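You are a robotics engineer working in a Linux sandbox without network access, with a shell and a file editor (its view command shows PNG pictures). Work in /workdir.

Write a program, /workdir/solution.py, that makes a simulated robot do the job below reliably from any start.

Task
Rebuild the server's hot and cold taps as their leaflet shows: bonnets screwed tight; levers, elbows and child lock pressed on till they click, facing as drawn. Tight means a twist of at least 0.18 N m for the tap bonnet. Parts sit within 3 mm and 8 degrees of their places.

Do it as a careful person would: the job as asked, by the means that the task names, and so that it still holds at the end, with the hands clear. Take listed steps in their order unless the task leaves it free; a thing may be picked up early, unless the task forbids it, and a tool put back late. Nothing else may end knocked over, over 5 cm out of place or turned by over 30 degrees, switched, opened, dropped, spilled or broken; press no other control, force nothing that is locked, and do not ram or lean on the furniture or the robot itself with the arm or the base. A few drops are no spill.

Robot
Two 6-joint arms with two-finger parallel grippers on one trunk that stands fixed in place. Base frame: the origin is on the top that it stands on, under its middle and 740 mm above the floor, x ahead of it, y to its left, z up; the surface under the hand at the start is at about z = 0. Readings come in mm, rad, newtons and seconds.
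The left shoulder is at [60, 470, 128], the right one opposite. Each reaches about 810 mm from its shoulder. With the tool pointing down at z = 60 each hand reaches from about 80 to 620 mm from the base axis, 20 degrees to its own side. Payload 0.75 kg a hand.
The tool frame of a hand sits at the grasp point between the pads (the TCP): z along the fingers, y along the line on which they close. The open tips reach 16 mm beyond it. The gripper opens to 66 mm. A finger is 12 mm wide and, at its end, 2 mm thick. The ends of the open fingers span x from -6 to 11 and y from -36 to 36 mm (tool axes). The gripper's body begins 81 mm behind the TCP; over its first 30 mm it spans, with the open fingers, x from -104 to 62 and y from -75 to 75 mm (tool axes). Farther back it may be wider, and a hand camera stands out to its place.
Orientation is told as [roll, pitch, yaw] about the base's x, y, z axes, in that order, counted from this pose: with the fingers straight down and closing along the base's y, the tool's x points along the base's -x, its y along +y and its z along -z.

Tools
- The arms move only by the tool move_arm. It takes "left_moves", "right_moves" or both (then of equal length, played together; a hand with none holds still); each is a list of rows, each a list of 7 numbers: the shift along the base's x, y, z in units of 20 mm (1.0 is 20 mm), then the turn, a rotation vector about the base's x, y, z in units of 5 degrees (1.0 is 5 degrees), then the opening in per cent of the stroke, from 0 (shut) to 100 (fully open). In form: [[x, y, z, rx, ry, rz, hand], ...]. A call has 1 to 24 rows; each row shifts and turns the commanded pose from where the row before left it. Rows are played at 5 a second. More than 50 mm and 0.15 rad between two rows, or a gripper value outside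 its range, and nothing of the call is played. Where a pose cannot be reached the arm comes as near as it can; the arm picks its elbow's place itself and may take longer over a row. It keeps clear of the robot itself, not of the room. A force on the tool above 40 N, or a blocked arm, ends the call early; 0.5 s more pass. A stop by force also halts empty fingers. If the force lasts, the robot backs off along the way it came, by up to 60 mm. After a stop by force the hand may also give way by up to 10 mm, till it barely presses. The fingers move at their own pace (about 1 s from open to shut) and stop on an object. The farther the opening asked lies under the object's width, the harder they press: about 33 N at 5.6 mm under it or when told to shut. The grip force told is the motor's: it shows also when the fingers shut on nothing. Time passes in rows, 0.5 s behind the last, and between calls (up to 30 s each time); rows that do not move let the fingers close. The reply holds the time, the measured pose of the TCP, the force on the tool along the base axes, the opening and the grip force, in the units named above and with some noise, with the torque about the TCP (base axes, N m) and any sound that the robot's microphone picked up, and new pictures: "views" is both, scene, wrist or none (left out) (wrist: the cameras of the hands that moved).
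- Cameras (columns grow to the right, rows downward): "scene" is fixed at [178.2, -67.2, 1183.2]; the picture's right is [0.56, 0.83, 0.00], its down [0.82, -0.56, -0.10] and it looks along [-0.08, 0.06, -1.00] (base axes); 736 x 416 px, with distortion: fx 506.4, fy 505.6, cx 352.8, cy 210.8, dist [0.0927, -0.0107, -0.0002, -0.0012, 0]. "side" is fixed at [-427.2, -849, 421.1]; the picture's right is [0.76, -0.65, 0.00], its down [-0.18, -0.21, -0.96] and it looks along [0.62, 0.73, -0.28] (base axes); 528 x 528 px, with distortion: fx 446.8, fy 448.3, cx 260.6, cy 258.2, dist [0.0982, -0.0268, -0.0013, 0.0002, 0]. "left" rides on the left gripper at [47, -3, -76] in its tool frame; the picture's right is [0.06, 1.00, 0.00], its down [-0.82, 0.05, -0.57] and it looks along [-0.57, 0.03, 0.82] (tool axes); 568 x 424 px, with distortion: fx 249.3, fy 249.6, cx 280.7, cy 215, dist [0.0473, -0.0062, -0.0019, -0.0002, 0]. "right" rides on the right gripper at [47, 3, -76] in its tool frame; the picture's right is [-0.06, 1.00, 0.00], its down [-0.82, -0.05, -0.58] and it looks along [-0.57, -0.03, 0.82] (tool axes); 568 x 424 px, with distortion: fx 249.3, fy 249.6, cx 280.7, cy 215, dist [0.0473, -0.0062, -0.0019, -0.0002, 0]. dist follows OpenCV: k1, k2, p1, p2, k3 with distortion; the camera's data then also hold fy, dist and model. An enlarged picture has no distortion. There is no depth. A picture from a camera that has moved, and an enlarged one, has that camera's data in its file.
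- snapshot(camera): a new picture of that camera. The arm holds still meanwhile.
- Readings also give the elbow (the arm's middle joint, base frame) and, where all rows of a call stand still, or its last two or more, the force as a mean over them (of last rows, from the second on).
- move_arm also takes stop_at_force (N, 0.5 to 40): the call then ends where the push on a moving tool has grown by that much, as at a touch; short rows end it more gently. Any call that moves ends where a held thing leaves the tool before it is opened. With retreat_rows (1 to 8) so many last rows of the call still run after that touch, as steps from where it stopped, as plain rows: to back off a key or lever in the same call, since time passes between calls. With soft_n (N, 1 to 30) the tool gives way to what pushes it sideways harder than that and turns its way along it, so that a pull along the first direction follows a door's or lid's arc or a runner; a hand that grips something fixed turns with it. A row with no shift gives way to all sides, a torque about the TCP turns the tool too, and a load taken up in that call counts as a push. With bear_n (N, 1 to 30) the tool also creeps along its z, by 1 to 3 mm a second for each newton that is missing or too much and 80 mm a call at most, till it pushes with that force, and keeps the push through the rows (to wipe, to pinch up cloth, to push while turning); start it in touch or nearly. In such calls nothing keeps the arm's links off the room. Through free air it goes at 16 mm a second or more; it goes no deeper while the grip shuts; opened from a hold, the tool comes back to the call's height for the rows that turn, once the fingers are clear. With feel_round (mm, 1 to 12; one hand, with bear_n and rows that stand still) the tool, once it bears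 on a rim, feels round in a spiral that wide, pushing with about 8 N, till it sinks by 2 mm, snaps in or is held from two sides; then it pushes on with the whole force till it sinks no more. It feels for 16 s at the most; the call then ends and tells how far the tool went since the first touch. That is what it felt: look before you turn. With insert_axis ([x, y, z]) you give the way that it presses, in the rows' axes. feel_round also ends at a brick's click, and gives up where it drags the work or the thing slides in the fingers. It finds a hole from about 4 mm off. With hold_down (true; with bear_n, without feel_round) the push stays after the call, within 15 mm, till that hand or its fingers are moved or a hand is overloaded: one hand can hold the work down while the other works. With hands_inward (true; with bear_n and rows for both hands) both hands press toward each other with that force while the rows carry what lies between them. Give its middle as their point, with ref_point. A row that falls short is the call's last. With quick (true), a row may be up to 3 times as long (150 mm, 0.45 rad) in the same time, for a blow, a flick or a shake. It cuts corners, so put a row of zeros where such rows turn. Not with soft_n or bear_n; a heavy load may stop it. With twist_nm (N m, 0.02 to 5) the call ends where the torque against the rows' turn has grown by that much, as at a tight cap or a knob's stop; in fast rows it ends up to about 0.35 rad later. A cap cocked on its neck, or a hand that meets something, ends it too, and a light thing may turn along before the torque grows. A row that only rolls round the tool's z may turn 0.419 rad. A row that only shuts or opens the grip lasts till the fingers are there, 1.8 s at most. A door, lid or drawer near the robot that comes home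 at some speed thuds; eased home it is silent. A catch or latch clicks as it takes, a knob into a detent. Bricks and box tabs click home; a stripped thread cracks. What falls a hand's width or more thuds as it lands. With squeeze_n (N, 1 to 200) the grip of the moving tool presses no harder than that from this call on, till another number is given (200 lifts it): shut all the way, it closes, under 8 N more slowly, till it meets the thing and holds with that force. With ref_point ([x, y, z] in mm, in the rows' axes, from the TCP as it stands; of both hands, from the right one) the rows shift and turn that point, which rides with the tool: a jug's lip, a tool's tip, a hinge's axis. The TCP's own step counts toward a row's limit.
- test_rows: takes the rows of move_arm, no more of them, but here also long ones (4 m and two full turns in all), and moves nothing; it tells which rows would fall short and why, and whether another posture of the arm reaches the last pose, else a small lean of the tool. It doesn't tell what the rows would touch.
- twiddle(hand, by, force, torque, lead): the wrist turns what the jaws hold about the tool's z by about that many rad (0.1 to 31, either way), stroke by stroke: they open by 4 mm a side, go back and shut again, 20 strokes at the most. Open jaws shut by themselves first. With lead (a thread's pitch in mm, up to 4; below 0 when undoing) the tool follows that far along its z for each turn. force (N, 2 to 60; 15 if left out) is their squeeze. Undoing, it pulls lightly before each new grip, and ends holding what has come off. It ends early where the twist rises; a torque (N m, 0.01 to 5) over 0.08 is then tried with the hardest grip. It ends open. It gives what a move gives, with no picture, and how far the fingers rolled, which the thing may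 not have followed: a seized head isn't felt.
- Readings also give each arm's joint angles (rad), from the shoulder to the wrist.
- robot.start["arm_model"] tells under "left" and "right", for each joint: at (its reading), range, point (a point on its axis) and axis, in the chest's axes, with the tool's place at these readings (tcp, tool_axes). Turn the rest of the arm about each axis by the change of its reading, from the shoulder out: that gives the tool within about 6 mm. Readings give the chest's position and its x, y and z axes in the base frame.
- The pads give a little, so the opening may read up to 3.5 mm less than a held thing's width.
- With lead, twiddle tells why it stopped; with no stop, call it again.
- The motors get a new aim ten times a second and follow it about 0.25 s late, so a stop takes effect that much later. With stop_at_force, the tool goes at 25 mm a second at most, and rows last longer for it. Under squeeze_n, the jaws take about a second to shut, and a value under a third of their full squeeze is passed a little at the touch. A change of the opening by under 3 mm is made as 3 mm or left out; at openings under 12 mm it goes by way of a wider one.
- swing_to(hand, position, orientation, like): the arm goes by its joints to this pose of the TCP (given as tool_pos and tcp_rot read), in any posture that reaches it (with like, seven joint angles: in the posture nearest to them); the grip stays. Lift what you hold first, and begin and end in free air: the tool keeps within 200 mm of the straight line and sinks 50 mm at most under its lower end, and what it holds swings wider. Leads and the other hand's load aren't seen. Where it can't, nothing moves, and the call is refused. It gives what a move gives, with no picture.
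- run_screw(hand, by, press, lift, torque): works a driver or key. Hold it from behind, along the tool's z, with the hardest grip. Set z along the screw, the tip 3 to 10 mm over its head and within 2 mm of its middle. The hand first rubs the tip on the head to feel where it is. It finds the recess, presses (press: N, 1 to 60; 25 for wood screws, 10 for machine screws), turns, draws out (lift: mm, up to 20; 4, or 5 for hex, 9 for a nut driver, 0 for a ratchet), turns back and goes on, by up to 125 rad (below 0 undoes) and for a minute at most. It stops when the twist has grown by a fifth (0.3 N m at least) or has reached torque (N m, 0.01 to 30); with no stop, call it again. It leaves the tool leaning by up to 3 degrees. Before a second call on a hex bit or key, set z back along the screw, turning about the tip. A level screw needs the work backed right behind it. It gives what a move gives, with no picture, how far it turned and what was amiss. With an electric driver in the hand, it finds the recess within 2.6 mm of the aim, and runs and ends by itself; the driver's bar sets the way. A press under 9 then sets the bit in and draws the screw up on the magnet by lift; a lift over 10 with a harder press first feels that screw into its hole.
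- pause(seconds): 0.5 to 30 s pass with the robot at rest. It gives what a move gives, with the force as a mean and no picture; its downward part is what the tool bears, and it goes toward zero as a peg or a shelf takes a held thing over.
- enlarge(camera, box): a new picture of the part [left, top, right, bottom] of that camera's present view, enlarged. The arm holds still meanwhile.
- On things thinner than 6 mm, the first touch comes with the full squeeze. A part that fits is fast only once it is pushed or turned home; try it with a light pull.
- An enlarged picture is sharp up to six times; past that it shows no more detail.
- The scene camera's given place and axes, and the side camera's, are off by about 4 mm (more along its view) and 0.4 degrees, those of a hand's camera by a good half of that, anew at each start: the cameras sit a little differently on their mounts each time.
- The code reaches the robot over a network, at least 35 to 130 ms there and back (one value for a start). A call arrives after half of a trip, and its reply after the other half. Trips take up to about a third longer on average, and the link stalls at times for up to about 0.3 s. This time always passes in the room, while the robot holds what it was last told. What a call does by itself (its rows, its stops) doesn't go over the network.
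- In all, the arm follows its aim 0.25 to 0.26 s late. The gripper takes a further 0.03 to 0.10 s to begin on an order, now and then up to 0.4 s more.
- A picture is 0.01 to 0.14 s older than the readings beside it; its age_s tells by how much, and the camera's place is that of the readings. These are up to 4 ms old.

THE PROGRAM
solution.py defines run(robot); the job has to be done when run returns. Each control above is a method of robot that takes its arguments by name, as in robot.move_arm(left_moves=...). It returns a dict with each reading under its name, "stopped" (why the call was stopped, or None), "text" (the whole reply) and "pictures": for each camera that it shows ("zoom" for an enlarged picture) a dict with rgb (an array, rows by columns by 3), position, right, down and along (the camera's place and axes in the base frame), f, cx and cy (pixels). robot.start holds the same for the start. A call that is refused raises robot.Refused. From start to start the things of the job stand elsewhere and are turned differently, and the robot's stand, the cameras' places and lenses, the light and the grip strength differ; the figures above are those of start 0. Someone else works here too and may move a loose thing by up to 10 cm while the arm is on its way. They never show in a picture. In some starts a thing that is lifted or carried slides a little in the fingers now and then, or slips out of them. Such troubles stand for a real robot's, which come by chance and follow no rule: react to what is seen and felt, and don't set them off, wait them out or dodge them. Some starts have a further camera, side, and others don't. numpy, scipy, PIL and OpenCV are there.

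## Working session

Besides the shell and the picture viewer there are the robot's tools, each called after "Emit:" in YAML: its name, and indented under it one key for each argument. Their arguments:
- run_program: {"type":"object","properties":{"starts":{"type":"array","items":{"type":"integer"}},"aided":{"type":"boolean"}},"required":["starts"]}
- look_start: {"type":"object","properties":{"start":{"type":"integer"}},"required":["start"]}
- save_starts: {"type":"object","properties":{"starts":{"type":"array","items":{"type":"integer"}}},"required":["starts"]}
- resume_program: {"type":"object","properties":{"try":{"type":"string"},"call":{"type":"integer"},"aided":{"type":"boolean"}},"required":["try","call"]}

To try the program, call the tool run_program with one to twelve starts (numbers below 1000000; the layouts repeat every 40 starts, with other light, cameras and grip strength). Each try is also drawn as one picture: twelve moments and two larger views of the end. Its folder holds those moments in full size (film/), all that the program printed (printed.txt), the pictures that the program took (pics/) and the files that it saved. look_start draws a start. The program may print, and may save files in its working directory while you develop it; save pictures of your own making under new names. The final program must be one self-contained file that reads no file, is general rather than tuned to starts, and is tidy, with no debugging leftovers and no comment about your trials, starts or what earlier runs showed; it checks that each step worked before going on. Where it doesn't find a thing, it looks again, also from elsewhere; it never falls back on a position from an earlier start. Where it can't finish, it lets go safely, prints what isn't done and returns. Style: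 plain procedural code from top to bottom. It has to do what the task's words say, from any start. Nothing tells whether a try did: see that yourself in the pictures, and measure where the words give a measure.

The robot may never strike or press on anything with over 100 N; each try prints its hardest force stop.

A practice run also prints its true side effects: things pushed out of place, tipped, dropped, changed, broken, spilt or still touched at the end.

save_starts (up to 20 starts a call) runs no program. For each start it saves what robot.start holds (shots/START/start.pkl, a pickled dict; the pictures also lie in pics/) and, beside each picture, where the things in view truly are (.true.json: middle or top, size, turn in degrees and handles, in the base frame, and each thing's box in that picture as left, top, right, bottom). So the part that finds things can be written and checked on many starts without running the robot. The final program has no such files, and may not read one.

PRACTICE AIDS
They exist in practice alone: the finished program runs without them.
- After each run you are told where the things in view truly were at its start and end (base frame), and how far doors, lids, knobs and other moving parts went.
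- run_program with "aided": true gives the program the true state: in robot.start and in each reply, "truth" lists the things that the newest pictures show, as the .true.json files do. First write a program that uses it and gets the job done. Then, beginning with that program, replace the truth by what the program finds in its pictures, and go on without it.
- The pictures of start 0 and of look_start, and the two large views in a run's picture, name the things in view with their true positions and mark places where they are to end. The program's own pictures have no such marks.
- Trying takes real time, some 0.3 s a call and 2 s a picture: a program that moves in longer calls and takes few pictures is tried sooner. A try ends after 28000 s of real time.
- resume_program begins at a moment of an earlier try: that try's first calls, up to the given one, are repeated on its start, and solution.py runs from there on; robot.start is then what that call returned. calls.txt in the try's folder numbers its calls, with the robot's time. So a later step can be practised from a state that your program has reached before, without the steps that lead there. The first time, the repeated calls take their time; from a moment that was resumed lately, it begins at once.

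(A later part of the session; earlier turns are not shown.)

```bash
cd /workdir && cat src/k_fastening.py src/l_job.py
```

```text
# --------------------------------------------------------------------------------- fastening

STIFFNESS = np.array([43, 265, 227, 10, 37, 10.4])
THREAD_PITCH = 2.0
ROLL_RANGE = 140.0


def inspect(job, arm, part, side, height):
    """Fits a part on a tap anew: upright near some height, or else perched there at any slant.
    Tells whether it was seen."""
    spec, shape = KINDS[part.kind], SHAPES[part.kind]
    point = seat_of(job, part.kind, side, max(spec.seat + 10, 78))[:3, 3]
    if not go_look(job, arm, point, 65):
        return False
    view = hand_view(job, arm, round_about(point, 45 if spec.round else 60))
    turn = 0 if spec.round else turn_of(job, part)
    others = imagined(job, [other for other in job.things if other is not part])
    expected = placed(shape, seat_of(job, part.kind, side, height, turn))
    view.pose = inv(unit_shift(others, view, point, expected)) @ view.pose
    screens = placed(UNIT, job.unit) + fitted_pieces(others)
    poses = [seat_of(job, part.kind, side, height + up, turn + more) for up in (0, -1, 1)
             for more in ((0,) if spec.round else range(-40, 41, 8))]
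    spread = (0.4, 0.4, 2, 1.5, 1.5, 1) if spec.round else (1, 1, 2, 3, 3, 5)
    found = locate(view, shape, poses, 0, 0.6, spread, screens, keep=3)
    if found.quality < 0.68:
        middle, mouth = frame(middle_of(shape)), min(spec.mouth, RIM_Z if part.kind == "ring" else 200)
        slants = [frame(degrees=tilt * np.array([np.cos(a), np.sin(a), 0]))
                  for tilt in (10, 25, 40, 60) for a in np.radians(range(0, 360, 30))]
        poses = [seat_of(job, part.kind, side, mouth - down, turn) @ middle @ slant @ inv(middle)
                 for down in (0, 6) for slant in slants]
        perched = locate(view, shape, poses, 9, 0.8, PERCHED, screens, keep=5)
        if perched.quality > max(found.quality + 0.12, 0.5):
            found = perched
    part.pose, part.quality = found.pose, found.quality
    return found.quality > 0.42 and colour_share(view, part.kind, found.pose, screens) > 0.4


def sits(job, part, side, rise):
    """Whether a part is on its tap's axis, at most by some height over its seat."""
    off = inv(seat_of(job, part.kind, side)) @ part.pose
    return norm(off[:2, 3]) < 3 and off[2, 3] < rise and angle_between(off[:3, 2], [0, 0, 1]) < 9


def turn_of(job, part):
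    return heading((inv(job.unit) @ part.pose)[:3, 0])


def rise_of(job, part):
    """How far a part on a tap stands over its seat."""
    return (inv(job.unit) @ part.pose)[2, 3] - KINDS[part.kind].seat


def over(arm, point, roll, in_tool=PINCH):
    """The tool on a point, as upright as the arm's reach allows."""
    for lean in range(0, 30, 2):
        if joints_for(arm, pointing(arm, point + [0, 0, 25], lean, 0, in_tool))[2] > 0.45:
            break
    return pointing(arm, point, lean, roll, in_tool)


def come_down_on(job, arm, part, height, roll, opening, in_tool=PINCH):
    """Brings the tool to some height on a fitted part's axis. Returns that point, or None."""
    point = seat_of(job, part.kind, part.side)[:3, 3] + [0, 0, height]
    top = max(heights_of(SHAPES[part.kind], part.pose)[1], 108 * (part.kind == "bonnet"))
    above = np.array([0, 0, top + 14 - point[2]])
    take_turn(job, arm)
    if not travel(job, arm, joints_for(arm, over(arm, point + above, roll, in_tool)), opening):
        return None
    point = apply(unit_shift(job, hand_view(job, arm, round_about(point, 60)), point), point)
    goal = over(arm, point, roll, in_tool)
    for rise in (min(above[2], 18) / 2, 0):
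        glide(job, arm, lifted(goal, rise), 5)
    if settle(job, arm, goal):
        return point
    withdraw(job, arm)
    return None


def twist(job, arm, point, first, last, sink=0.0):
    """Rolls the tool about the upright through a point. Returns by how much the wrist then lags."""
    count = int(abs(last - first) / 7.5) + 1
    poses = [over(arm, point - [0, 0, sink * share], first + (last - first) * share)
             for share in np.arange(1, count + 1) / count]
    path = joints_for(arm, np.array(poses))
    follow(job, arm, path, free=False)
    return path[-1, 5] - arm.q[5]


def screw_down(job, part):
    """Runs a bonnet down with a light grip, then tightens it in small steps with a hard one."""
    arm = nearest_arm(job, part.pose[:3, 3])
    for _ in range(10):
        rise = rise_of(job, part)
        free_turn = min((rise - 0.6) / THREAD_PITCH * 360, 2 * ROLL_RANGE)
        point = come_down_on(job, arm, part, rise + 10.5, ROLL_RANGE, 46)
        if point is None:
            continue
        tight = False
        if free_turn > 40:
            shut(job, arm, 12)
            twist(job, arm, point, ROLL_RANGE, ROLL_RANGE - free_turn, free_turn / 360 * THREAD_PITCH)
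        else:
            shut(job, arm, 200)
            roll, lag = ROLL_RANGE, 0.0
            while not tight and roll > -ROLL_RANGE:
                step = 5 if lag < 0.015 else 1.5
                lag = twist(job, arm, point, roll, roll - step)
                roll, tight = roll - step, lag > 0.04
                point = point - [0, 0, step / 360 * THREAD_PITCH]
        set_grip(job, arm, 46)
        withdraw(job, arm)
        if not inspect(job, arm, part, part.side, KINDS["bonnet"].seat + rise - 1):
            return False
        if tight:
            return rise_of(job, part) < 1.5
    return False


def push_ring_down(job, part):
    """Pushes a ring that hangs on the tap's neck down to its seat, with a finger on either side."""
    arm = nearest_arm(job, part.pose[:3, 3])
    for _ in range(4):
        if sits(job, part, part.side, 2):
            return True
        roll = (heading(part.pose[:3, 2]) - heading(part.pose[:3, 3] - arm.shoulder)) % 180 - 90
        height = heights_of(SHAPES["ring"], part.pose)[1] + 2 - KINDS["ring"].seat
        point = come_down_on(job, arm, part, height, roll, 31, TIP)
        if point is not None:
            start = over(arm, point, roll, TIP)
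            stir_down(job, arm, start, lifted(start, 7 - height), 1.0)
            withdraw(job, arm, 40)
        inspect(job, arm, part, part.side, KINDS["ring"].seat)
    return sits(job, part, part.side, 3)


def align(job, part):
    """Turns a lever or an elbow on its post till it faces as drawn."""
    spec, arm = KINDS[part.kind], nearest_arm(job, part.pose[:3, 3])
    way = spec.holds[0]
    for _ in range(4):
        turn = turn_of(job, part)
        if abs(turn) < 3:
            return True
        last = heading(job.unit[:3, 0]) - heading(part.pose[:3, 3] - arm.shoulder)
        last = min(last + np.arange(-360, 361, 180), key=lambda roll: abs(roll + 0.6 * turn))
        first, last = last + turn, np.clip(last, -160, 160)
        height = rise_of(job, part) + way.frames[0][2, 3]
        point = come_down_on(job, arm, part, height, first, way.width + 12)
        if point is not None:
            shut(job, arm, min(spec.squeeze, 10))
            twist(job, arm, point, first, last)
            set_grip(job, arm, way.width + 12)
            withdraw(job, arm)
            part.pose = part.pose @ frame(degrees=(0, 0, last - first))
        if not inspect(job, arm, part, part.side, spec.seat + 1):
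            return False
    return abs(turn_of(job, part)) < 6


def press(job, part):
    """Pushes on a part, harder each time, till it clicks."""
    arm, (height, opening) = nearest_arm(job, part.pose[:3, 3]), KINDS[part.kind].top
    point = come_down_on(job, arm, part, height + 4, 0, opening, TIP)
    if point is None:
        return False
    clicks = job.clicks
    touching = glide(job, arm, over(arm, point - [0, 0, 6], 0, TIP), 1.5, free=False)
    orders = joints_for(arm, arm.order)
    nudged = tool_pose(arm, arm.q + 1e-4 * np.eye(6)) @ np.r_[TIP, 1]
    per_newton = (apply(arm.pose, TIP)[2] - nudged[:, 2]) / 0.1 / STIFFNESS
    for force in (12, 18, 24, 30, 36):
        if touching and job.clicks == clicks:
            shares = np.array([0.4, 0.7, 0.9, 1, 1, 1, 1, 1, 1, 0.5, 0])[:, None]
            touching = play(job, arm, tool_pose(arm, orders + shares * force * per_newton))
    withdraw(job, arm, 25)
    return job.clicks > clicks


def fasten(job, part):
    if part.kind == "bonnet":
        return screw_down(job, part)
    if part.kind == "ring":
        return push_ring_down(job, part)
    if KINDS[part.kind].top is None:
        return True
    for _ in range(3):
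        if (KINDS[part.kind].round or align(job, part)) and press(job, part):
            part.pose = seat_of(job, part.kind, part.side)
            return True
        inspect(job, nearest_arm(job, part.pose[:3, 3]), part, part.side, KINDS[part.kind].seat + 1)
    return False


# ----------------------------------------------------------------------------------- the job

def note_on_tap(job, arm, part, side):
    """Looks how a part has come to lie on a tap: in its place, perched there, or not at all."""
    spec = KINDS[part.kind]
    rise = 6 if part.kind == "bonnet" else 1 if spec.top else 0
    if not inspect(job, arm, part, side, spec.seat + rise):
        job.dropped.add(part.kind)
        return
    job.things.append(part)
    if sits(job, part, side, rise + 4.5) or part.kind == "ring":
        part.side, part.doubt = side, 0.5
    else:
        part.spread, part.near, part.quality = PERCHED, True, 1.5


def install(job, name):
    """Fits and fastens the parts of one kind. Tells whether all of them are home."""
    searches, fastened = 0, []
    for _ in range(40):
        for part in job.things:
            if part.kind == name and part.side and part.side not in fastened:
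                if not fasten(job, part):
                    print(f"The {name} could not be fastened.")
                    return False
                fastened.append(part.side)
        if not wanted(job, name):
            return True
        if loose(job, name):
            plan = choose_plan(job, name)
            unsure = [part for part in ([plan.part] if plan else likeliest(job, name)) if not part.near]
            if unsure:
                look_closer(job, unsure[0], plan and plan.arm)
            elif plan is None:
                print(f"No grip reaches the {name}.")
                return False
            elif move_part(job, plan) and plan.target.side:
                note_on_tap(job, plan.arm, plan.part, plan.target.side)
        elif searches < 4:
            searches += 1
            for side in wanted(job, name):
                note_on_tap(job, job.arms[searches % 2], thing(name, seat_of(job, name, side)), side)
            if missing(job, [name]):
                search(job, [name], searches > 1)
        else:
            break
    print(f"The {name} was not found, or it would not go into its place.")
    return False


def prepare(job):
    """Measures cameras and arms, and finds the things."""
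    for arm in job.arms:
        measure_mount(arm, make_view(job.robot.start["pictures"][arm.hand]))
        renew_order(job, arm)
        drawn, parked = drawn_in(arm, arm.q[0]), drawn_in(arm, 0.3 * arm.side)
        follow(job, arm, np.vstack([joint_line(arm, arm.q, drawn), joint_line(arm, drawn, parked)]))
    if not (find_fixtures(job) and calibrate(job)):
        print("The tap unit was not found.")
        return False
    for arm in job.arms:
        park(job, arm)
    job.scene = align_scene(job)
    search(job, list(KINDS), False)
    return True


def run(robot):
    job = Record(robot=robot, arms=[make_arm(robot.start, hand) for hand in HANDS], unit=None,
                 things=[], scene=None, scene_shift=np.eye(4), dropped=set(), found_empty=[],
                 failed_grips=[], clicks=0)
    take_readings(job, robot.start)
    to_do = list(KINDS)
    if prepare(job):
        while to_do and install(job, to_do[0]):
            to_do.pop(0)
    for arm in job.arms:
        park(job, arm)
    print("Not done: " + ", ".join(to_do) if to_do else "Both taps are rebuilt.")
```

```bash
cd /workdir && cat src/h_planning.py src/i_searching.py
```

```text
# ---------------------------------------------------------------------------------- planning

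ROOM_FOR_FINGERS = 9.0
RELAY_COST = 3.0


def seat_of(job, name, side, height=None, turn=0):
    """The pose of a fitted part, or of one held over its place."""
    spec = KINDS[name]
    height = spec.seat if height is None else height
    return job.unit @ frame((spec.x, side * TAP_Y, height), (0, 0, turn))


def nearest_arm(job, point):
    return min(job.arms, key=lambda arm: norm(point - arm.shoulder))


def cheapest(plans):
    return min(plans, key=lambda plan: plan.cost, default=Record(cost=np.inf))


def imagined(job, things):
    return Record(**{**vars(job), "things": things})


def posture_costs(job, arm, poses, width, without, rise):
    """How awkward it is to come down to some tool poses; infinite where it can't be done."""
    low, high = joints_for(arm, poses), joints_for(arm, lifted(poses, rise))
    costs = np.full(len(poses), np.inf)
    ok = in_range(arm, low) & in_range(arm, high) & (high[:, 2] > 0.42)
    if ok.any():
        low, high = low[ok], high[ok]
        room = clearance(job, arm, np.vstack(np.linspace(low, high, 4)), width, without).reshape(4, -1)
        lean = angle_between(poses[ok, :3, 2], [0, 0, -1])
        cost = ((lean / 35) ** 2 + (low[:, 5] / 2.2) ** 2 + (low[:, 3] / 1.0) ** 2
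                + (np.maximum(0.8 - high[:, 2], 0) / 0.3) ** 2 + np.maximum(low[:, 4] - 1.95, 0) * 3
                + 1.5 * np.exp(-room[:3].min(0).clip(-2) / 3) + 1.5 * np.exp(-room[3].clip(0) / 6)
                + 3 * np.maximum(-room.min(0), 0))
        costs[ok] = np.where(room.min(0) > -1.5, cost, np.inf)
    for failed in job.failed_grips:
        apart = six_of(inv(failed) @ poses)
        costs += 4 * ((norm(apart[:, :3], axis=1) < 12) & (norm(apart[:, 3:], axis=1) < 0.4))
    return costs


def hover_height(part, grip):
    """How far over a grip the hand stops to look: clear of any part that may stand there."""
    top = heights_of(SHAPES[part.kind], part.pose)[1]
    return max(top + 25, 62) - apply(part.pose @ grip, PINCH)[2]


def ways_to_pick(job, arm, part, slants=(0,)):
    """The grips that an arm can take on a part, as tool poses in its frame, the cheapest first."""
    ways, leans = [], np.arange(-180, 180, 7.5)
    from_above = pose_of(FINGERS_DOWN, 0) @ frame(-PINCH)
    leaning = np.array([frame(degrees=(0, lean, 0)) for lean in leans])
    for rank, way in enumerate(KINDS[part.kind].holds):
        options = []
        for start in way.frames:
            for slant in slants if abs((part.pose @ start)[2, 1]) < 0.2 else ():
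                grips = start @ leaning @ frame(degrees=(slant, 0, 0)) @ from_above
                options += [Record(grip=grip, width=way.width, sort=(rank, lean, slant))
                            for grip, lean in zip(grips, leans) if (part.pose @ grip)[2, 2] < -0.55]
        if options:
            costs = posture_costs(job, arm, part.pose @ np.array([o.grip for o in options]),
                                  way.width + ROOM_FOR_FINGERS, [part],
                                  hover_height(part, options[0].grip))
            for option, cost in zip(options, costs):
                option.cost = cost + way.cost + abs(option.sort[2]) / 5
            ways += [option for option in options if option.cost < np.inf]
    return sorted(ways, key=lambda way: way.cost)


def goal_costs(job, arm, part, grip, width, target):
    poses = target.poses @ grip
    costs = posture_costs(job, arm, poses, width + KINDS[part.kind].opens, [part], target.rise)
    leans = angle_between(poses[:, :3, 2], [0, 0, -1])
    return np.where(leans < target.lean, costs + target.extra, np.inf)


def plan_move(job, arm, part, ways, target):
    """The best of some grips from which the arm can bring a part to one of a target's poses."""
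    best, tried = Record(cost=np.inf), set()
    for way in ways:
        if way.cost + target.extra.min() >= best.cost:
            break
        if not (KINDS[part.kind].round and way.sort in tried):
            tried.add(way.sort)
            cost = way.cost + goal_costs(job, arm, part, way.grip, way.width, target).min()
            best = cheapest([best, Record(cost=cost, arm=arm, part=part, way=way, target=target)])
    return best


def tap_target(job, name, side):
    """The poses in which a part may be let go on its tap; a wrong heading costs extra."""
    spec, turns = KINDS[name], np.arange(-180, 180, 15)
    return Record(side=side, poses=np.array([seat_of(job, name, side, spec.let_go, t) for t in turns]),
                  extra=np.where(spec.round | (turns == 0), 0, 1.5 + np.abs(turns) / 90),
                  rise=spec.clear + 14 - spec.let_go, lean=spec.lean)


def plan_fitting(job, part, side):
    target = tap_target(job, part.kind, side)
    return cheapest(plan_move(job, arm, part, ways_to_pick(job, arm, part), target)
                    for arm in job.arms)


def free_spots(job, part, side):
    """A few places on the top, well apart, where a part for some tap can be put down."""
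    spots = np.array([(x, y, 0.0) for x in range(0, 460, 20) for y in range(-340, 341, 20)])
    room = np.min([distance_to(piece, spots + [0, 0, height]) for height in (5, 100)
                   for piece, _ in obstacles(job, [part])], 0) - footprint(part.kind) / 2
    far = [norm((spots - nearest_arm(job, place).shoulder)[:, :2], axis=1)
           for place in (place_of(part), seat_of(job, part.kind, side)[:3, 3])]
    costs = np.maximum(np.abs(np.array(far) - 380) - 90, 0).sum(0) + 3 * np.maximum(70 - room, 0)
    chosen = []
    for i in np.argsort(costs):
        if room[i] > 25 and len(chosen) < 3 and all(norm(spots[i] - s) > 90 for s in chosen):
            chosen.append(spots[i])
    return chosen


def onward_cost(job, part, side):
    """What it takes to go on from a pose: to fit the part, or else to stand it upright first."""
    halfway = [way.cost + RELAY_COST + 4 for arm in job.arms for way in ways_to_pick(job, arm, part)
               if way.grip[2, 2] < -0.62 and part.pose[2, 2] < 0.5]
    return min([plan_fitting(job, part, side).cost, 20] + halfway)


def plan_relay(job, part, side):
    """Where to put a part down so that it can be fitted, or stood upright, more easily."""
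    name, best, spots = part.kind, Record(cost=np.inf), free_spots(job, part, side)
    ways = [ways_to_pick(job, arm, part) for arm in job.arms]
    if not any(ways):
        ways = [ways_to_pick(job, arm, part, (-20, -10, 10, 20)) for arm in job.arms]
    others = imagined(job, [other for other in job.things if other is not part])
    rests = sorted(KINDS[name].rests, key=lambda rest: -(resting(name, rest)[2] @ part.pose[2]))
    for rest in sorted(rests, key=lambda rest: rest != UPRIGHT) if spots and any(ways) else ():
        poses, extra = [], []
        if best.cost < 16 or resting(name, rest)[2, 2] < -0.5:
            continue
        for spot in spots if rest == UPRIGHT else spots[:1]:
            for turn in range(0, 360, 30):
                poses.append(frame(spot, (0, 0, turn)) @ resting(name, rest))
                if turn == 0 or not (rest == UPRIGHT and KINDS[name].round):
                    onward = onward_cost(others, thing(name, poses[-1]), side)
                extra.append(RELAY_COST + onward)
        target = Record(side=None, poses=np.array(poses), extra=np.array(extra), rise=40, lean=65)
        best = cheapest([best] + [plan_move(job, arm, part, own, target)
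                                  for arm, own in zip(job.arms, ways)])
    return best


def likeliest(job, name):
    return sorted(loose(job, name), key=lambda part: -part.quality)[:len(wanted(job, name))]


def choose_plan(job, name):
    """The next move for the parts of one kind: which of them goes to which tap, and how."""
    sides = wanted(job, name)
    pairings = [[(part, side, plan_fitting(job, part, side))
                 for part, side in zip(likeliest(job, name), order)]
                for order in (sides, sides[::-1])[:len(sides)]]
    pairing = min(pairings, key=lambda pairs: sum(min(plan.cost, 12) for _, _, plan in pairs))
    for part, side, plan in sorted(pairing, key=lambda pair: pair[2].cost):
        if plan.cost > RELAY_COST + 1:
            plan = cheapest([plan, plan_relay(job, part, side)])
        if plan.cost < np.inf:
            return plan
    return None


# --------------------------------------------------------------------------------- searching

SURE = 0.66


def scene_view(job, window=None):
    """The scene camera's picture, or a part of it, with that camera's place corrected."""
    if window is None:
        picture = job.robot.snapshot(camera="scene")["pictures"]["scene"]
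    else:
        picture = job.robot.enlarge(camera="scene", box=window)["pictures"]["zoom"]
    return make_view(picture, job.scene_shift @ camera_pose(picture))


def find_unit(job, view):
    poses = [frame((x, y, 0), (0, 0, turn))
             for x in (120, 260, 400) for y in (-130, 0, 130) for turn in range(-16, 17, 8)]
    found = locate(view, UNIT, poses, 90, 3, (15, 15, 0.1, 0.01, 0.01, 5), keep=4)
    if found.quality > 0.55 and found.count > 200:
        job.unit = found.pose


def find_leaflet(job, view):
    poses = [frame((x, y, 0), (0, 0, turn))
             for x in (400, 520) for y in (-150, 0, 150) for turn in range(-15, 16, 3)]
    found = locate(view, SHAPES["leaflet"], poses, 90, 6, (15, 15, 0.1, 0.01, 0.01, 5), keep=5)
    if found.quality > 0.65 and found.count > 50:
        forget(job, loose(job, "leaflet"))
        job.things.append(thing("leaflet", found.pose, doubt=10))


def find_fixtures(job):
    """Finds the tap unit and the leaflet roughly: from above, or else with the hands' cameras."""
    for arm in [None] + job.arms:
        if arm:
            take_turn(job, arm)
            travel(job, arm, drawn_in(arm, -0.8 * arm.side))
        view = hand_view(job, arm) if arm else scene_view(job)
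        if job.unit is None:
            find_unit(job, view)
        if not loose(job, "leaflet"):
            find_leaflet(job, view)
        if job.unit is not None and loose(job, "leaflet"):
            break
    return job.unit is not None


def align_scene(job):
    """Corrects the scene camera's place by the tap unit, which the arms have measured."""
    view = scene_view(job)
    found = locate(view, UNIT, [job.unit], 25, 2, (15, 15, 5, 0.5, 0.5, 2))
    if found.quality > 0.55:
        job.scene_shift = job.unit @ inv(found.pose)
        view.pose = job.scene_shift @ view.pose
        find_leaflet(job, view)
    return view


def go_look(job, arm, point, distance):
    """Brings the open hand's camera to where it has a free sight of a point and round it."""
    take_turn(job, arm)
    poses = np.array([pointing(arm, point, lean, roll, (12, 0, distance))
                      for lean in range(-30, 46, 15) for roll in range(-150, 151, 30)])
    q, around = joints_for(arm, poses), round_about(point, 16)[[0, 1, 3, 4]]
    costs = posture_costs(job, arm, poses, STROKE, (), 0) + 0.3 * np.abs(q[:, 5] - arm.q[5])
    screens = placed(UNIT, job.unit) + robot_body(job)
    for i in np.argsort(costs):
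        if costs[i] <= costs.min() + 6 and point[2] < MANIFOLD_Z:
            costs[i] += 1.5 * hidden_by(screens, around, (poses[i] @ arm.mount)[:3, 3]).sum()
    return costs.min() < np.inf and travel(job, arm, q[costs.argmin()], STROKE)


def look_closer(job, part, arm=None):
    """Replaces a find by what a close picture shows there."""
    place = place_of(part)
    arm = arm or nearest_arm(job, place)
    arrived = go_look(job, arm, place, 100)
    forget(job, [part])
    if arrived:
        scan(job, hand_view(job, arm, round_about(place, 65)))
    if not any(norm(place_of(other) - place) < 20 for other in loose(job, part.kind)):
        job.found_empty.append(place)


def table_spots(job):
    """Points on the top where a part may lie."""
    spots = np.array([(x, y, 10.0) for x in range(-120, 630, 30) for y in range(-540, 541, 30)])
    free = within_reach(job, spots)
    for piece in robot_body(job) + placed(UNIT[:1], job.unit):
        free &= distance_to(piece, spots) > 4
    for leaflet in loose(job, "leaflet"):
        x, y, _ = apply(inv(leaflet.pose), spots).T
        free &= (x < 0) | (np.abs(y) > 215)
    return spots[free]


def unseen_in(view, spots):
    seen = [in_sight(view, spots + offset) for offset in round_about(np.zeros(3), 12)]
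    return spots[~np.all(seen, 0)]


def missing(job, names):
    return [name for name in names
            if sum(part.quality > SURE for part in loose(job, name)) < len(wanted(job, name))]


def search(job, names, everywhere):
    """Looks for parts of some kinds: from above, then with the hands, either where that view is
    blocked or everywhere."""
    for arm in job.arms:
        park(job, arm)
    spots = unseen = table_spots(job)
    size, u = np.array(job.scene.size), pixels(job.scene, spots)
    for corner in np.ndindex(4, 4):
        low = np.array(corner) / 3 * 0.7 * size
        if ((u > low) & (u < low + 0.3 * size)).all(1).sum() > 3:
            view = scene_view(job, [int(x) for x in np.r_[low, low + 0.3 * size]])
            scan(job, view)
            unseen = unseen_in(view, unseen)
    for name in names:
        for part in likeliest(job, name):
            if part.quality <= SURE:
                look_closer(job, part)
    unseen = spots if everywhere else unseen
    while len(unseen) and missing(job, names):
        crowd = (norm(unseen[:, None] - unseen, axis=2) < 80).sum(1)
        spot = unseen[np.argmax(crowd * np.exp(-norm(unseen - job.unit[:3, 3], axis=1) / 120))]
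        arm = nearest_arm(job, spot)
        if go_look(job, arm, spot, 150):
            view = hand_view(job, arm, round_about(spot, 100))
            scan(job, view)
            unseen = unseen_in(view, unseen)
        unseen = unseen[norm(unseen - spot, axis=1) > 50]
    job.dropped.update(missing(job, names))
    for name in KINDS:
        surplus = sorted(loose(job, name), key=lambda part: -part.quality)[len(wanted(job, name)):]
        forget(job, [part for part in surplus if part.quality < 0.75])
```

```bash
cd /workdir && cat src/d_arms.py src/e_room.py
```

```text
# -------------------------------------------------------------------------------------- arms
# Joint angles q are the true ones, counted alike for both arms; a reading is q - offsets.

HANDS = ("left", "right")
FINGERS_DOWN = np.diag([-1.0, 1.0, -1.0])
LOWEST = np.array([-2.4, -1.6, 0.3, -2.3, 0.3, -2.9])
HIGHEST = np.array([2.4, 1.17, 2.85, 2.3, 2.12, 2.9])
FRICTION = np.array([2.2, 3.5, 7.0, 1.5, 2.5, 2.0]) / 1000
STROKE = 66.0


def read_pose(reply, hand):
    axes = Rotation.from_euler("xyz", reply[hand + "_tcp_rot"]).as_matrix() @ FINGERS_DOWN
    return pose_of(axes, reply[hand + "_tool_pos"])


def arm_links(arm, q):
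    """The tool's pose, the elbow and the wrist for one or many sets of joint angles."""
    swing, rise = q[..., 0], q[..., 1] + arm.bend
    elbow = arm.shoulder + arm.upper * np.stack(
        [np.cos(swing) * np.sin(rise), np.sin(swing) * np.sin(rise), np.cos(rise)], -1)
    forearm = Rotation.from_euler("ZY", np.stack([swing, q[..., 1] + q[..., 2] - np.pi / 2], -1))
    wrist = elbow + arm.fore * forearm.apply([1, 0, 0])
    axes = (forearm * Rotation.from_euler("XYX", q[..., 3:])).as_matrix()
    axes = axes[..., [2, 1, 0]] * [-1, 1, 1]
    return pose_of(axes, wrist + arm.tool * axes[..., 2]), elbow, wrist


def tool_pose(arm, q):
    return arm_links(arm, q)[0]


def joints_for(arm, pose):
    """Joint angles for one or many poses; too far a pose gets the arm stretched straight."""
    wrist = pose[..., :3, 3] - arm.tool * pose[..., :3, 2] - arm.shoulder
    far = norm(wrist, axis=-1)
    upper, fore = arm.upper, arm.fore
    at_shoulder = np.arccos(np.clip((far ** 2 + upper ** 2 - fore ** 2) / (2 * far * upper), -1, 1))
    at_elbow = np.arccos(np.clip((upper ** 2 + fore ** 2 - far ** 2) / (2 * upper * fore), -1, 1))
    swing = np.arctan2(wrist[..., 1], wrist[..., 0])
    shoulder = np.arccos(wrist[..., 2] / far) - at_shoulder - arm.bend
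    elbow = np.pi - at_elbow + arm.bend
    forearm = Rotation.from_euler("ZY", np.stack([swing, shoulder + elbow - np.pi / 2], -1))
    hand = Rotation.from_matrix((pose[..., :3, :3] * [-1, 1, 1])[..., [2, 1, 0]])
    return np.concatenate([np.stack([swing, shoulder, elbow], -1),
                           (forearm.inv() * hand).as_euler("XYX")], -1)


def in_range(arm, q):
    q = q - arm.offsets
    return ((q > LOWEST) & (q < HIGHEST)).all(-1)


def make_arm(start, hand):
    model = start["arm_model"][hand]
    shoulder, elbow, wrist = np.array(model["point"])[[1, 3, 5]]
    upper = elbow - shoulder
    out = np.cross(model["axis"][1], [0, 0, 1])
    picture = start["pictures"][hand]
    read = read_pose(start, hand)
    arm = Record(hand=hand, side=np.sign(shoulder[1]),
                 shoulder=shoulder + np.round(start["chest position"]), upper=norm(upper),
                 bend=np.arctan2(upper @ out, upper[2]) - model["at"][1],
                 fore=norm(wrist - elbow), tool=norm(model["tcp"] - wrist),
                 offsets=np.zeros(6), given_mount=inv(read) @ camera_pose(picture),
                 lens=make_view(picture), order=read, order_known=False, opening=STROKE,
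                 lag=np.zeros(6))
    arm.mount = arm.given_mount
    return arm


def take_readings(job, reply):
    job.reply = reply
    for arm in job.arms:
        arm.q = joints_for(arm, read_pose(reply, arm.hand)) + arm.offsets
        arm.pose = tool_pose(arm, arm.q)
        arm.width = reply[arm.hand + "_width"]
    return reply


def drag(arm, q):
    """How far the joints' orders lie beyond them: a part for weight, and a part for friction."""
    pose, _, wrist = arm_links(arm, q)
    wrist, tool = (norm(p[..., :2] - arm.shoulder[:2], axis=-1) for p in (wrist, pose[..., :3, 3]))
    weight, friction = np.zeros(np.shape(q)), np.zeros(np.shape(q)) + FRICTION
    weight[..., 1] = 0.001 - 2.45e-5 * (wrist + tool)
    weight[..., 2] = -0.0045 - 6e-5 * (tool - wrist)
    friction[..., 1] += 1.6e-5 * (wrist + tool)
    return weight + arm.lag, friction


def orders_for(arm, path):
    """Joint orders that lead along a path although each joint sticks within a band of friction."""
    orders, rest, sense = [], arm.q, np.zeros(6)
    for q, weight, friction in zip(path, *drag(arm, np.array(path))):
        moves = np.abs(q - rest) > 7e-4
        sense = np.where(moves, np.sign(q - rest), sense)
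        rest = np.where(moves, q, rest)
        orders.append(q - arm.offsets + weight + sense * friction)
    return np.array(orders), sense


def play(job, arm, poses, **options):
    """Orders a run of poses, one a row. Tells whether it was played to its end."""
    rows, last = [], arm.order
    for pose in poses:
        shift = pose[:3, 3] - last[:3, 3]
        turn = Rotation.from_matrix(pose[:3, :3] @ last[:3, :3].T).as_rotvec()
        count = int(max(norm(shift) / 48, norm(turn) / 0.145)) + 1
        row = np.r_[shift / 20 / count, np.degrees(turn) / 5 / count, arm.opening / STROKE * 100]
        rows += [[float(x) for x in row]] * count
        last = pose
    for first in range(0, len(rows), 24):
        reply = job.robot.move_arm(**{arm.hand + "_moves": rows[first:first + 24]}, **options)
        take_readings(job, reply)
        job.clicks += "snap" in reply["text"]
        if reply["stopped"] or "out of reach" in reply["text"]:
            arm.order, arm.order_known = resting_order(arm), False
            if "commanded pose is now the measured one" in reply["text"]:
                arm.order = read_pose(reply, arm.hand)
            return False
    arm.order = last
    return True


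def resting_order(arm):
    return tool_pose(arm, arm.q - arm.offsets + drag(arm, arm.q)[0])


def renew_order(job, arm):
    """After a stop the ordered pose is known only roughly. In free air, this sets it anew."""
    order = resting_order(arm)
    angles = Rotation.from_matrix(order[:3, :3] @ FINGERS_DOWN).as_euler("xyz")
    try:
        take_readings(job, job.robot.swing_to(
            hand=arm.hand, position=order[:3, 3].tolist(), orientation=angles.tolist(),
            like=job.reply[arm.hand + "_joint angles"]))
        arm.order, arm.order_known = order, True
    except job.robot.Refused:
        pass


def follow(job, arm, path, free=True, **options):
    """Moves through a list of joint angles, one a row."""
    orders, sense = orders_for(arm, path)
    done = play(job, arm, tool_pose(arm, orders), **options)
    if done and free:
        arm.lag = np.clip(arm.lag + 0.35 * np.abs(sense) * (path[-1] - arm.q), -0.03, 0.03)
    return done


def straight(start, goal, step, degrees=7.0):
    """Poses along the straight line, without its start."""
    shift = goal[:3, 3] - start[:3, 3]
    turn = Rotation.from_matrix(goal[:3, :3] @ start[:3, :3].T).as_rotvec()
    count = int(max(norm(shift) / step, np.degrees(norm(turn)) / degrees)) + 1
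    share = np.arange(1, count + 1)[:, None] / count
    return pose_of(Rotation.from_rotvec(turn * share).as_matrix() @ start[:3, :3],
                   start[:3, 3] + shift * share)


def glide(job, arm, goal, step=15.0, **options):
    """Moves the tool straight to a pose."""
    return follow(job, arm, joints_for(arm, straight(arm.pose, goal, step)), **options)


def set_grip(job, arm, opening, **options):
    arm.opening = float(np.clip(opening, 0, STROKE))
    return play(job, arm, [resting_order(arm)], **options)


def shut(job, arm, squeeze):
    """Shuts the fingers and waits till they hold."""
    set_grip(job, arm, 0, squeeze_n=squeeze)
    for _ in range(3):
        if job.reply[arm.hand + "_gripper_force"] < 0.6 * min(squeeze, 25):
            take_readings(job, job.robot.pause(seconds=0.6))


def hand_view(job, arm, points=None):
    """A picture from the hand's camera, enlarged as far as still shows some points."""
    lens = arm.lens
    lens.pose = arm.pose @ arm.mount
    u = np.array([(0, 0), lens.size]) if points is None else pixels(lens, points)
    view = make_view(shrunk(take_picture(job, arm.hand, lens, u, 4.0), 560), lens.pose)
    for cuts in (FINGER_CUTS[:2], FINGER_CUTS[1:3], FINGER_CUTS[2:4]):
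        corners = np.array([(c[i], c[j], c[0]) for c in cuts for i in (1, 2) for j in (3, 4)])
        for finger in finger_points(corners, arm.width):
            mask_out(view, apply(arm.pose, finger), 2 + view.f / (150 if cuts[0, 0] > 0 else 50))
    return view


def take_picture(job, camera, lens, u, most):
    """The part of a camera's view that holds the pixels u."""
    size = np.array(lens.size, float)
    low, high = np.clip(u.min(0), 0, size), np.clip(u.max(0), 0, size)
    share = max(((high - low) / size).max(), 1 / most)
    if share > 0.9:
        return job.robot.snapshot(camera=camera)["pictures"][camera]
    corner = np.clip((low + high - share * size) / 2, 0, size - share * size)
    window = [int(round(x)) for x in np.r_[corner, corner + share * size]]
    return job.robot.enlarge(camera=camera, box=window)["pictures"]["zoom"]


# ---------------------------------------------------------------------------- keeping clear

def robot_body(job):
    pieces = [turned([(0, 48), (62, 48)]), turned([(62, 38), (105, 38)]),
              turned([(0, 22), (700, 22)], at=frame((0, 0, 95), (0, -20, 0)))]
    for arm in job.arms:
        foot = frame(arm.shoulder * [1, 1, 0])
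        pieces += placed([turned([(0, 103), (22, 103)]), turned([(22, 68), (165, 68)]),
                          box((60, 60, 28), frame((-125, 0, 28)))], foot)
    return pieces


def obstacles(job, without=()):
    """Pieces that the arms keep clear of, each with its margin."""
    found = [(piece, 8.0) for piece in robot_body(job)]
    if job.unit is not None:
        found += [(piece, 0.5) for piece in placed(UNIT, job.unit) if piece.form != "drawn"]
    for thing in job.things:
        if not any(thing is other for other in without):
            found += [(piece, thing.doubt) for piece in placed(SHAPES[thing.kind], thing.pose)]
    return found


def clearance(job, arm, q, width, without=(), load=()):
    """The least room round hand, forearm and load, less the margins, for rows of joint angles."""
    poses, elbow, wrist = arm_links(arm, q)
    balls = np.vstack([hand_balls(width)] + list(load))
    centres = np.einsum("nij,mj->nmi", poses[:, :3, :3], balls[:, :3]) + poses[:, None, :3, 3]
    share = np.linspace(0.15, 1, 6)[:, None]
    centres = np.concatenate([centres, wrist[:, None] + (elbow - wrist)[:, None] * share], 1)
    radii = np.r_[balls[:, 3] + balls[:, 4], np.full(6, 48.0)]
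    room = (centres[..., 2] - radii).min(1) - 0.5
    room = np.minimum(np.minimum(room, 10 * room), 30.0)
    low, high = centres.min(0), centres.max(0)
    for piece, margin in obstacles(job, without):
        middle = apply(piece.at, piece.middle)
        near = norm(np.clip(middle, low, high) - middle, axis=1) < norm(piece.half) + radii + 20
        if near.any():
            gaps = distance_to(piece, centres[:, near]) - radii[near] - margin
            room = np.minimum(room, gaps.min(1))
    return room


def joint_line(arm, a, b, step=40.0, angle=0.125):
    """Rows that lead from one set of joint angles to another."""
    poses = tool_pose(arm, np.linspace(a, b, 9))
    length = norm(np.diff(poses[:, :3, 3], axis=0), axis=1).max() * 8
    turn = norm(six_of(inv(poses[:-1]) @ poses[1:])[:, 3:], axis=1).max() * 8
    return np.linspace(a, b, int(max(length / step, turn / angle)) + 2)[1:]


def raised(arm, q, height):
    """A posture with the tool over its present place, or drawn back, at least at some height."""
    pose = tool_pose(arm, q)
    if pose[2, 3] >= height:
        return q
    inward = unit((arm.shoulder - pose[:3, 3]) * [1, 1, 0])
    for back in np.arange(0, 200, 5.0):
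        higher = joints_for(arm, frame(inward * back + [0, 0, height - pose[2, 3]]) @ pose)
        if higher[2] > min(q[2] - 0.05, 0.5):
            break
    return np.clip(higher, LOWEST + arm.offsets, HIGHEST + arm.offsets)


def drawn_in(arm, swing):
    """The posture in which an arm waits, high and near its shoulder."""
    return np.array([swing, -0.42, 1.8, 0, 1.76, 0])


def travel(job, arm, goal, opening=None, load=()):
    """Goes to some joint angles over whatever stands in the way, and arrives moving down."""
    width = arm.width if opening is None else opening
    if not arm.order_known:
        renew_order(job, arm)
    ends = clearance(job, arm, np.array([arm.q, goal]), width, (), load)
    lowest = max(arm.pose[2, 3], tool_pose(arm, goal)[2, 3]) + 15
    best = None
    for height, inward in [(lowest, 0), (110, 0), (150, 0), (190, 0), (250, 0), (330, 0),
                           (190, 1), (330, 1)]:
        corners = [raised(arm, q, max(height, lowest)) for q in (arm.q, goal)]
        if inward:
            corners[1:1] = [drawn_in(arm, arm.q[0]), drawn_in(arm, goal[0])]
        corners = [arm.q] + corners + [goal]
        legs = [joint_line(arm, a, b, 12.0) for a, b in zip(corners, corners[1:])]
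        rooms = [clearance(job, arm, leg, width, (), load).min() for leg in legs]
        spare = min(rooms[0] - min(ends[0] - 2, 0), rooms[-1] - min(ends[1] - 2, 0),
                    min(rooms[1:-1]) - 14)
        if best is None or spare > best[0]:
            best = spare, corners
        if spare >= 0:
            break
    corners = best[1]
    path = [joint_line(arm, a, b) for a, b in zip(corners[:-2], corners[1:-1])
            if np.abs(a - b).max() > 1e-3]
    arm.opening = arm.opening if opening is None else opening
    return follow(job, arm, np.vstack(path + [joint_line(arm, corners[-2], goal, 20.0)]))


def park(job, arm):
    goal = drawn_in(arm, 0.3 * arm.side)
    if np.abs(arm.q - goal).max() > 0.1:
        travel(job, arm, goal)


def take_turn(job, arm):
    """Only one arm works at a time."""
    for other in job.arms:
        if other is not arm:
            park(job, other)
```

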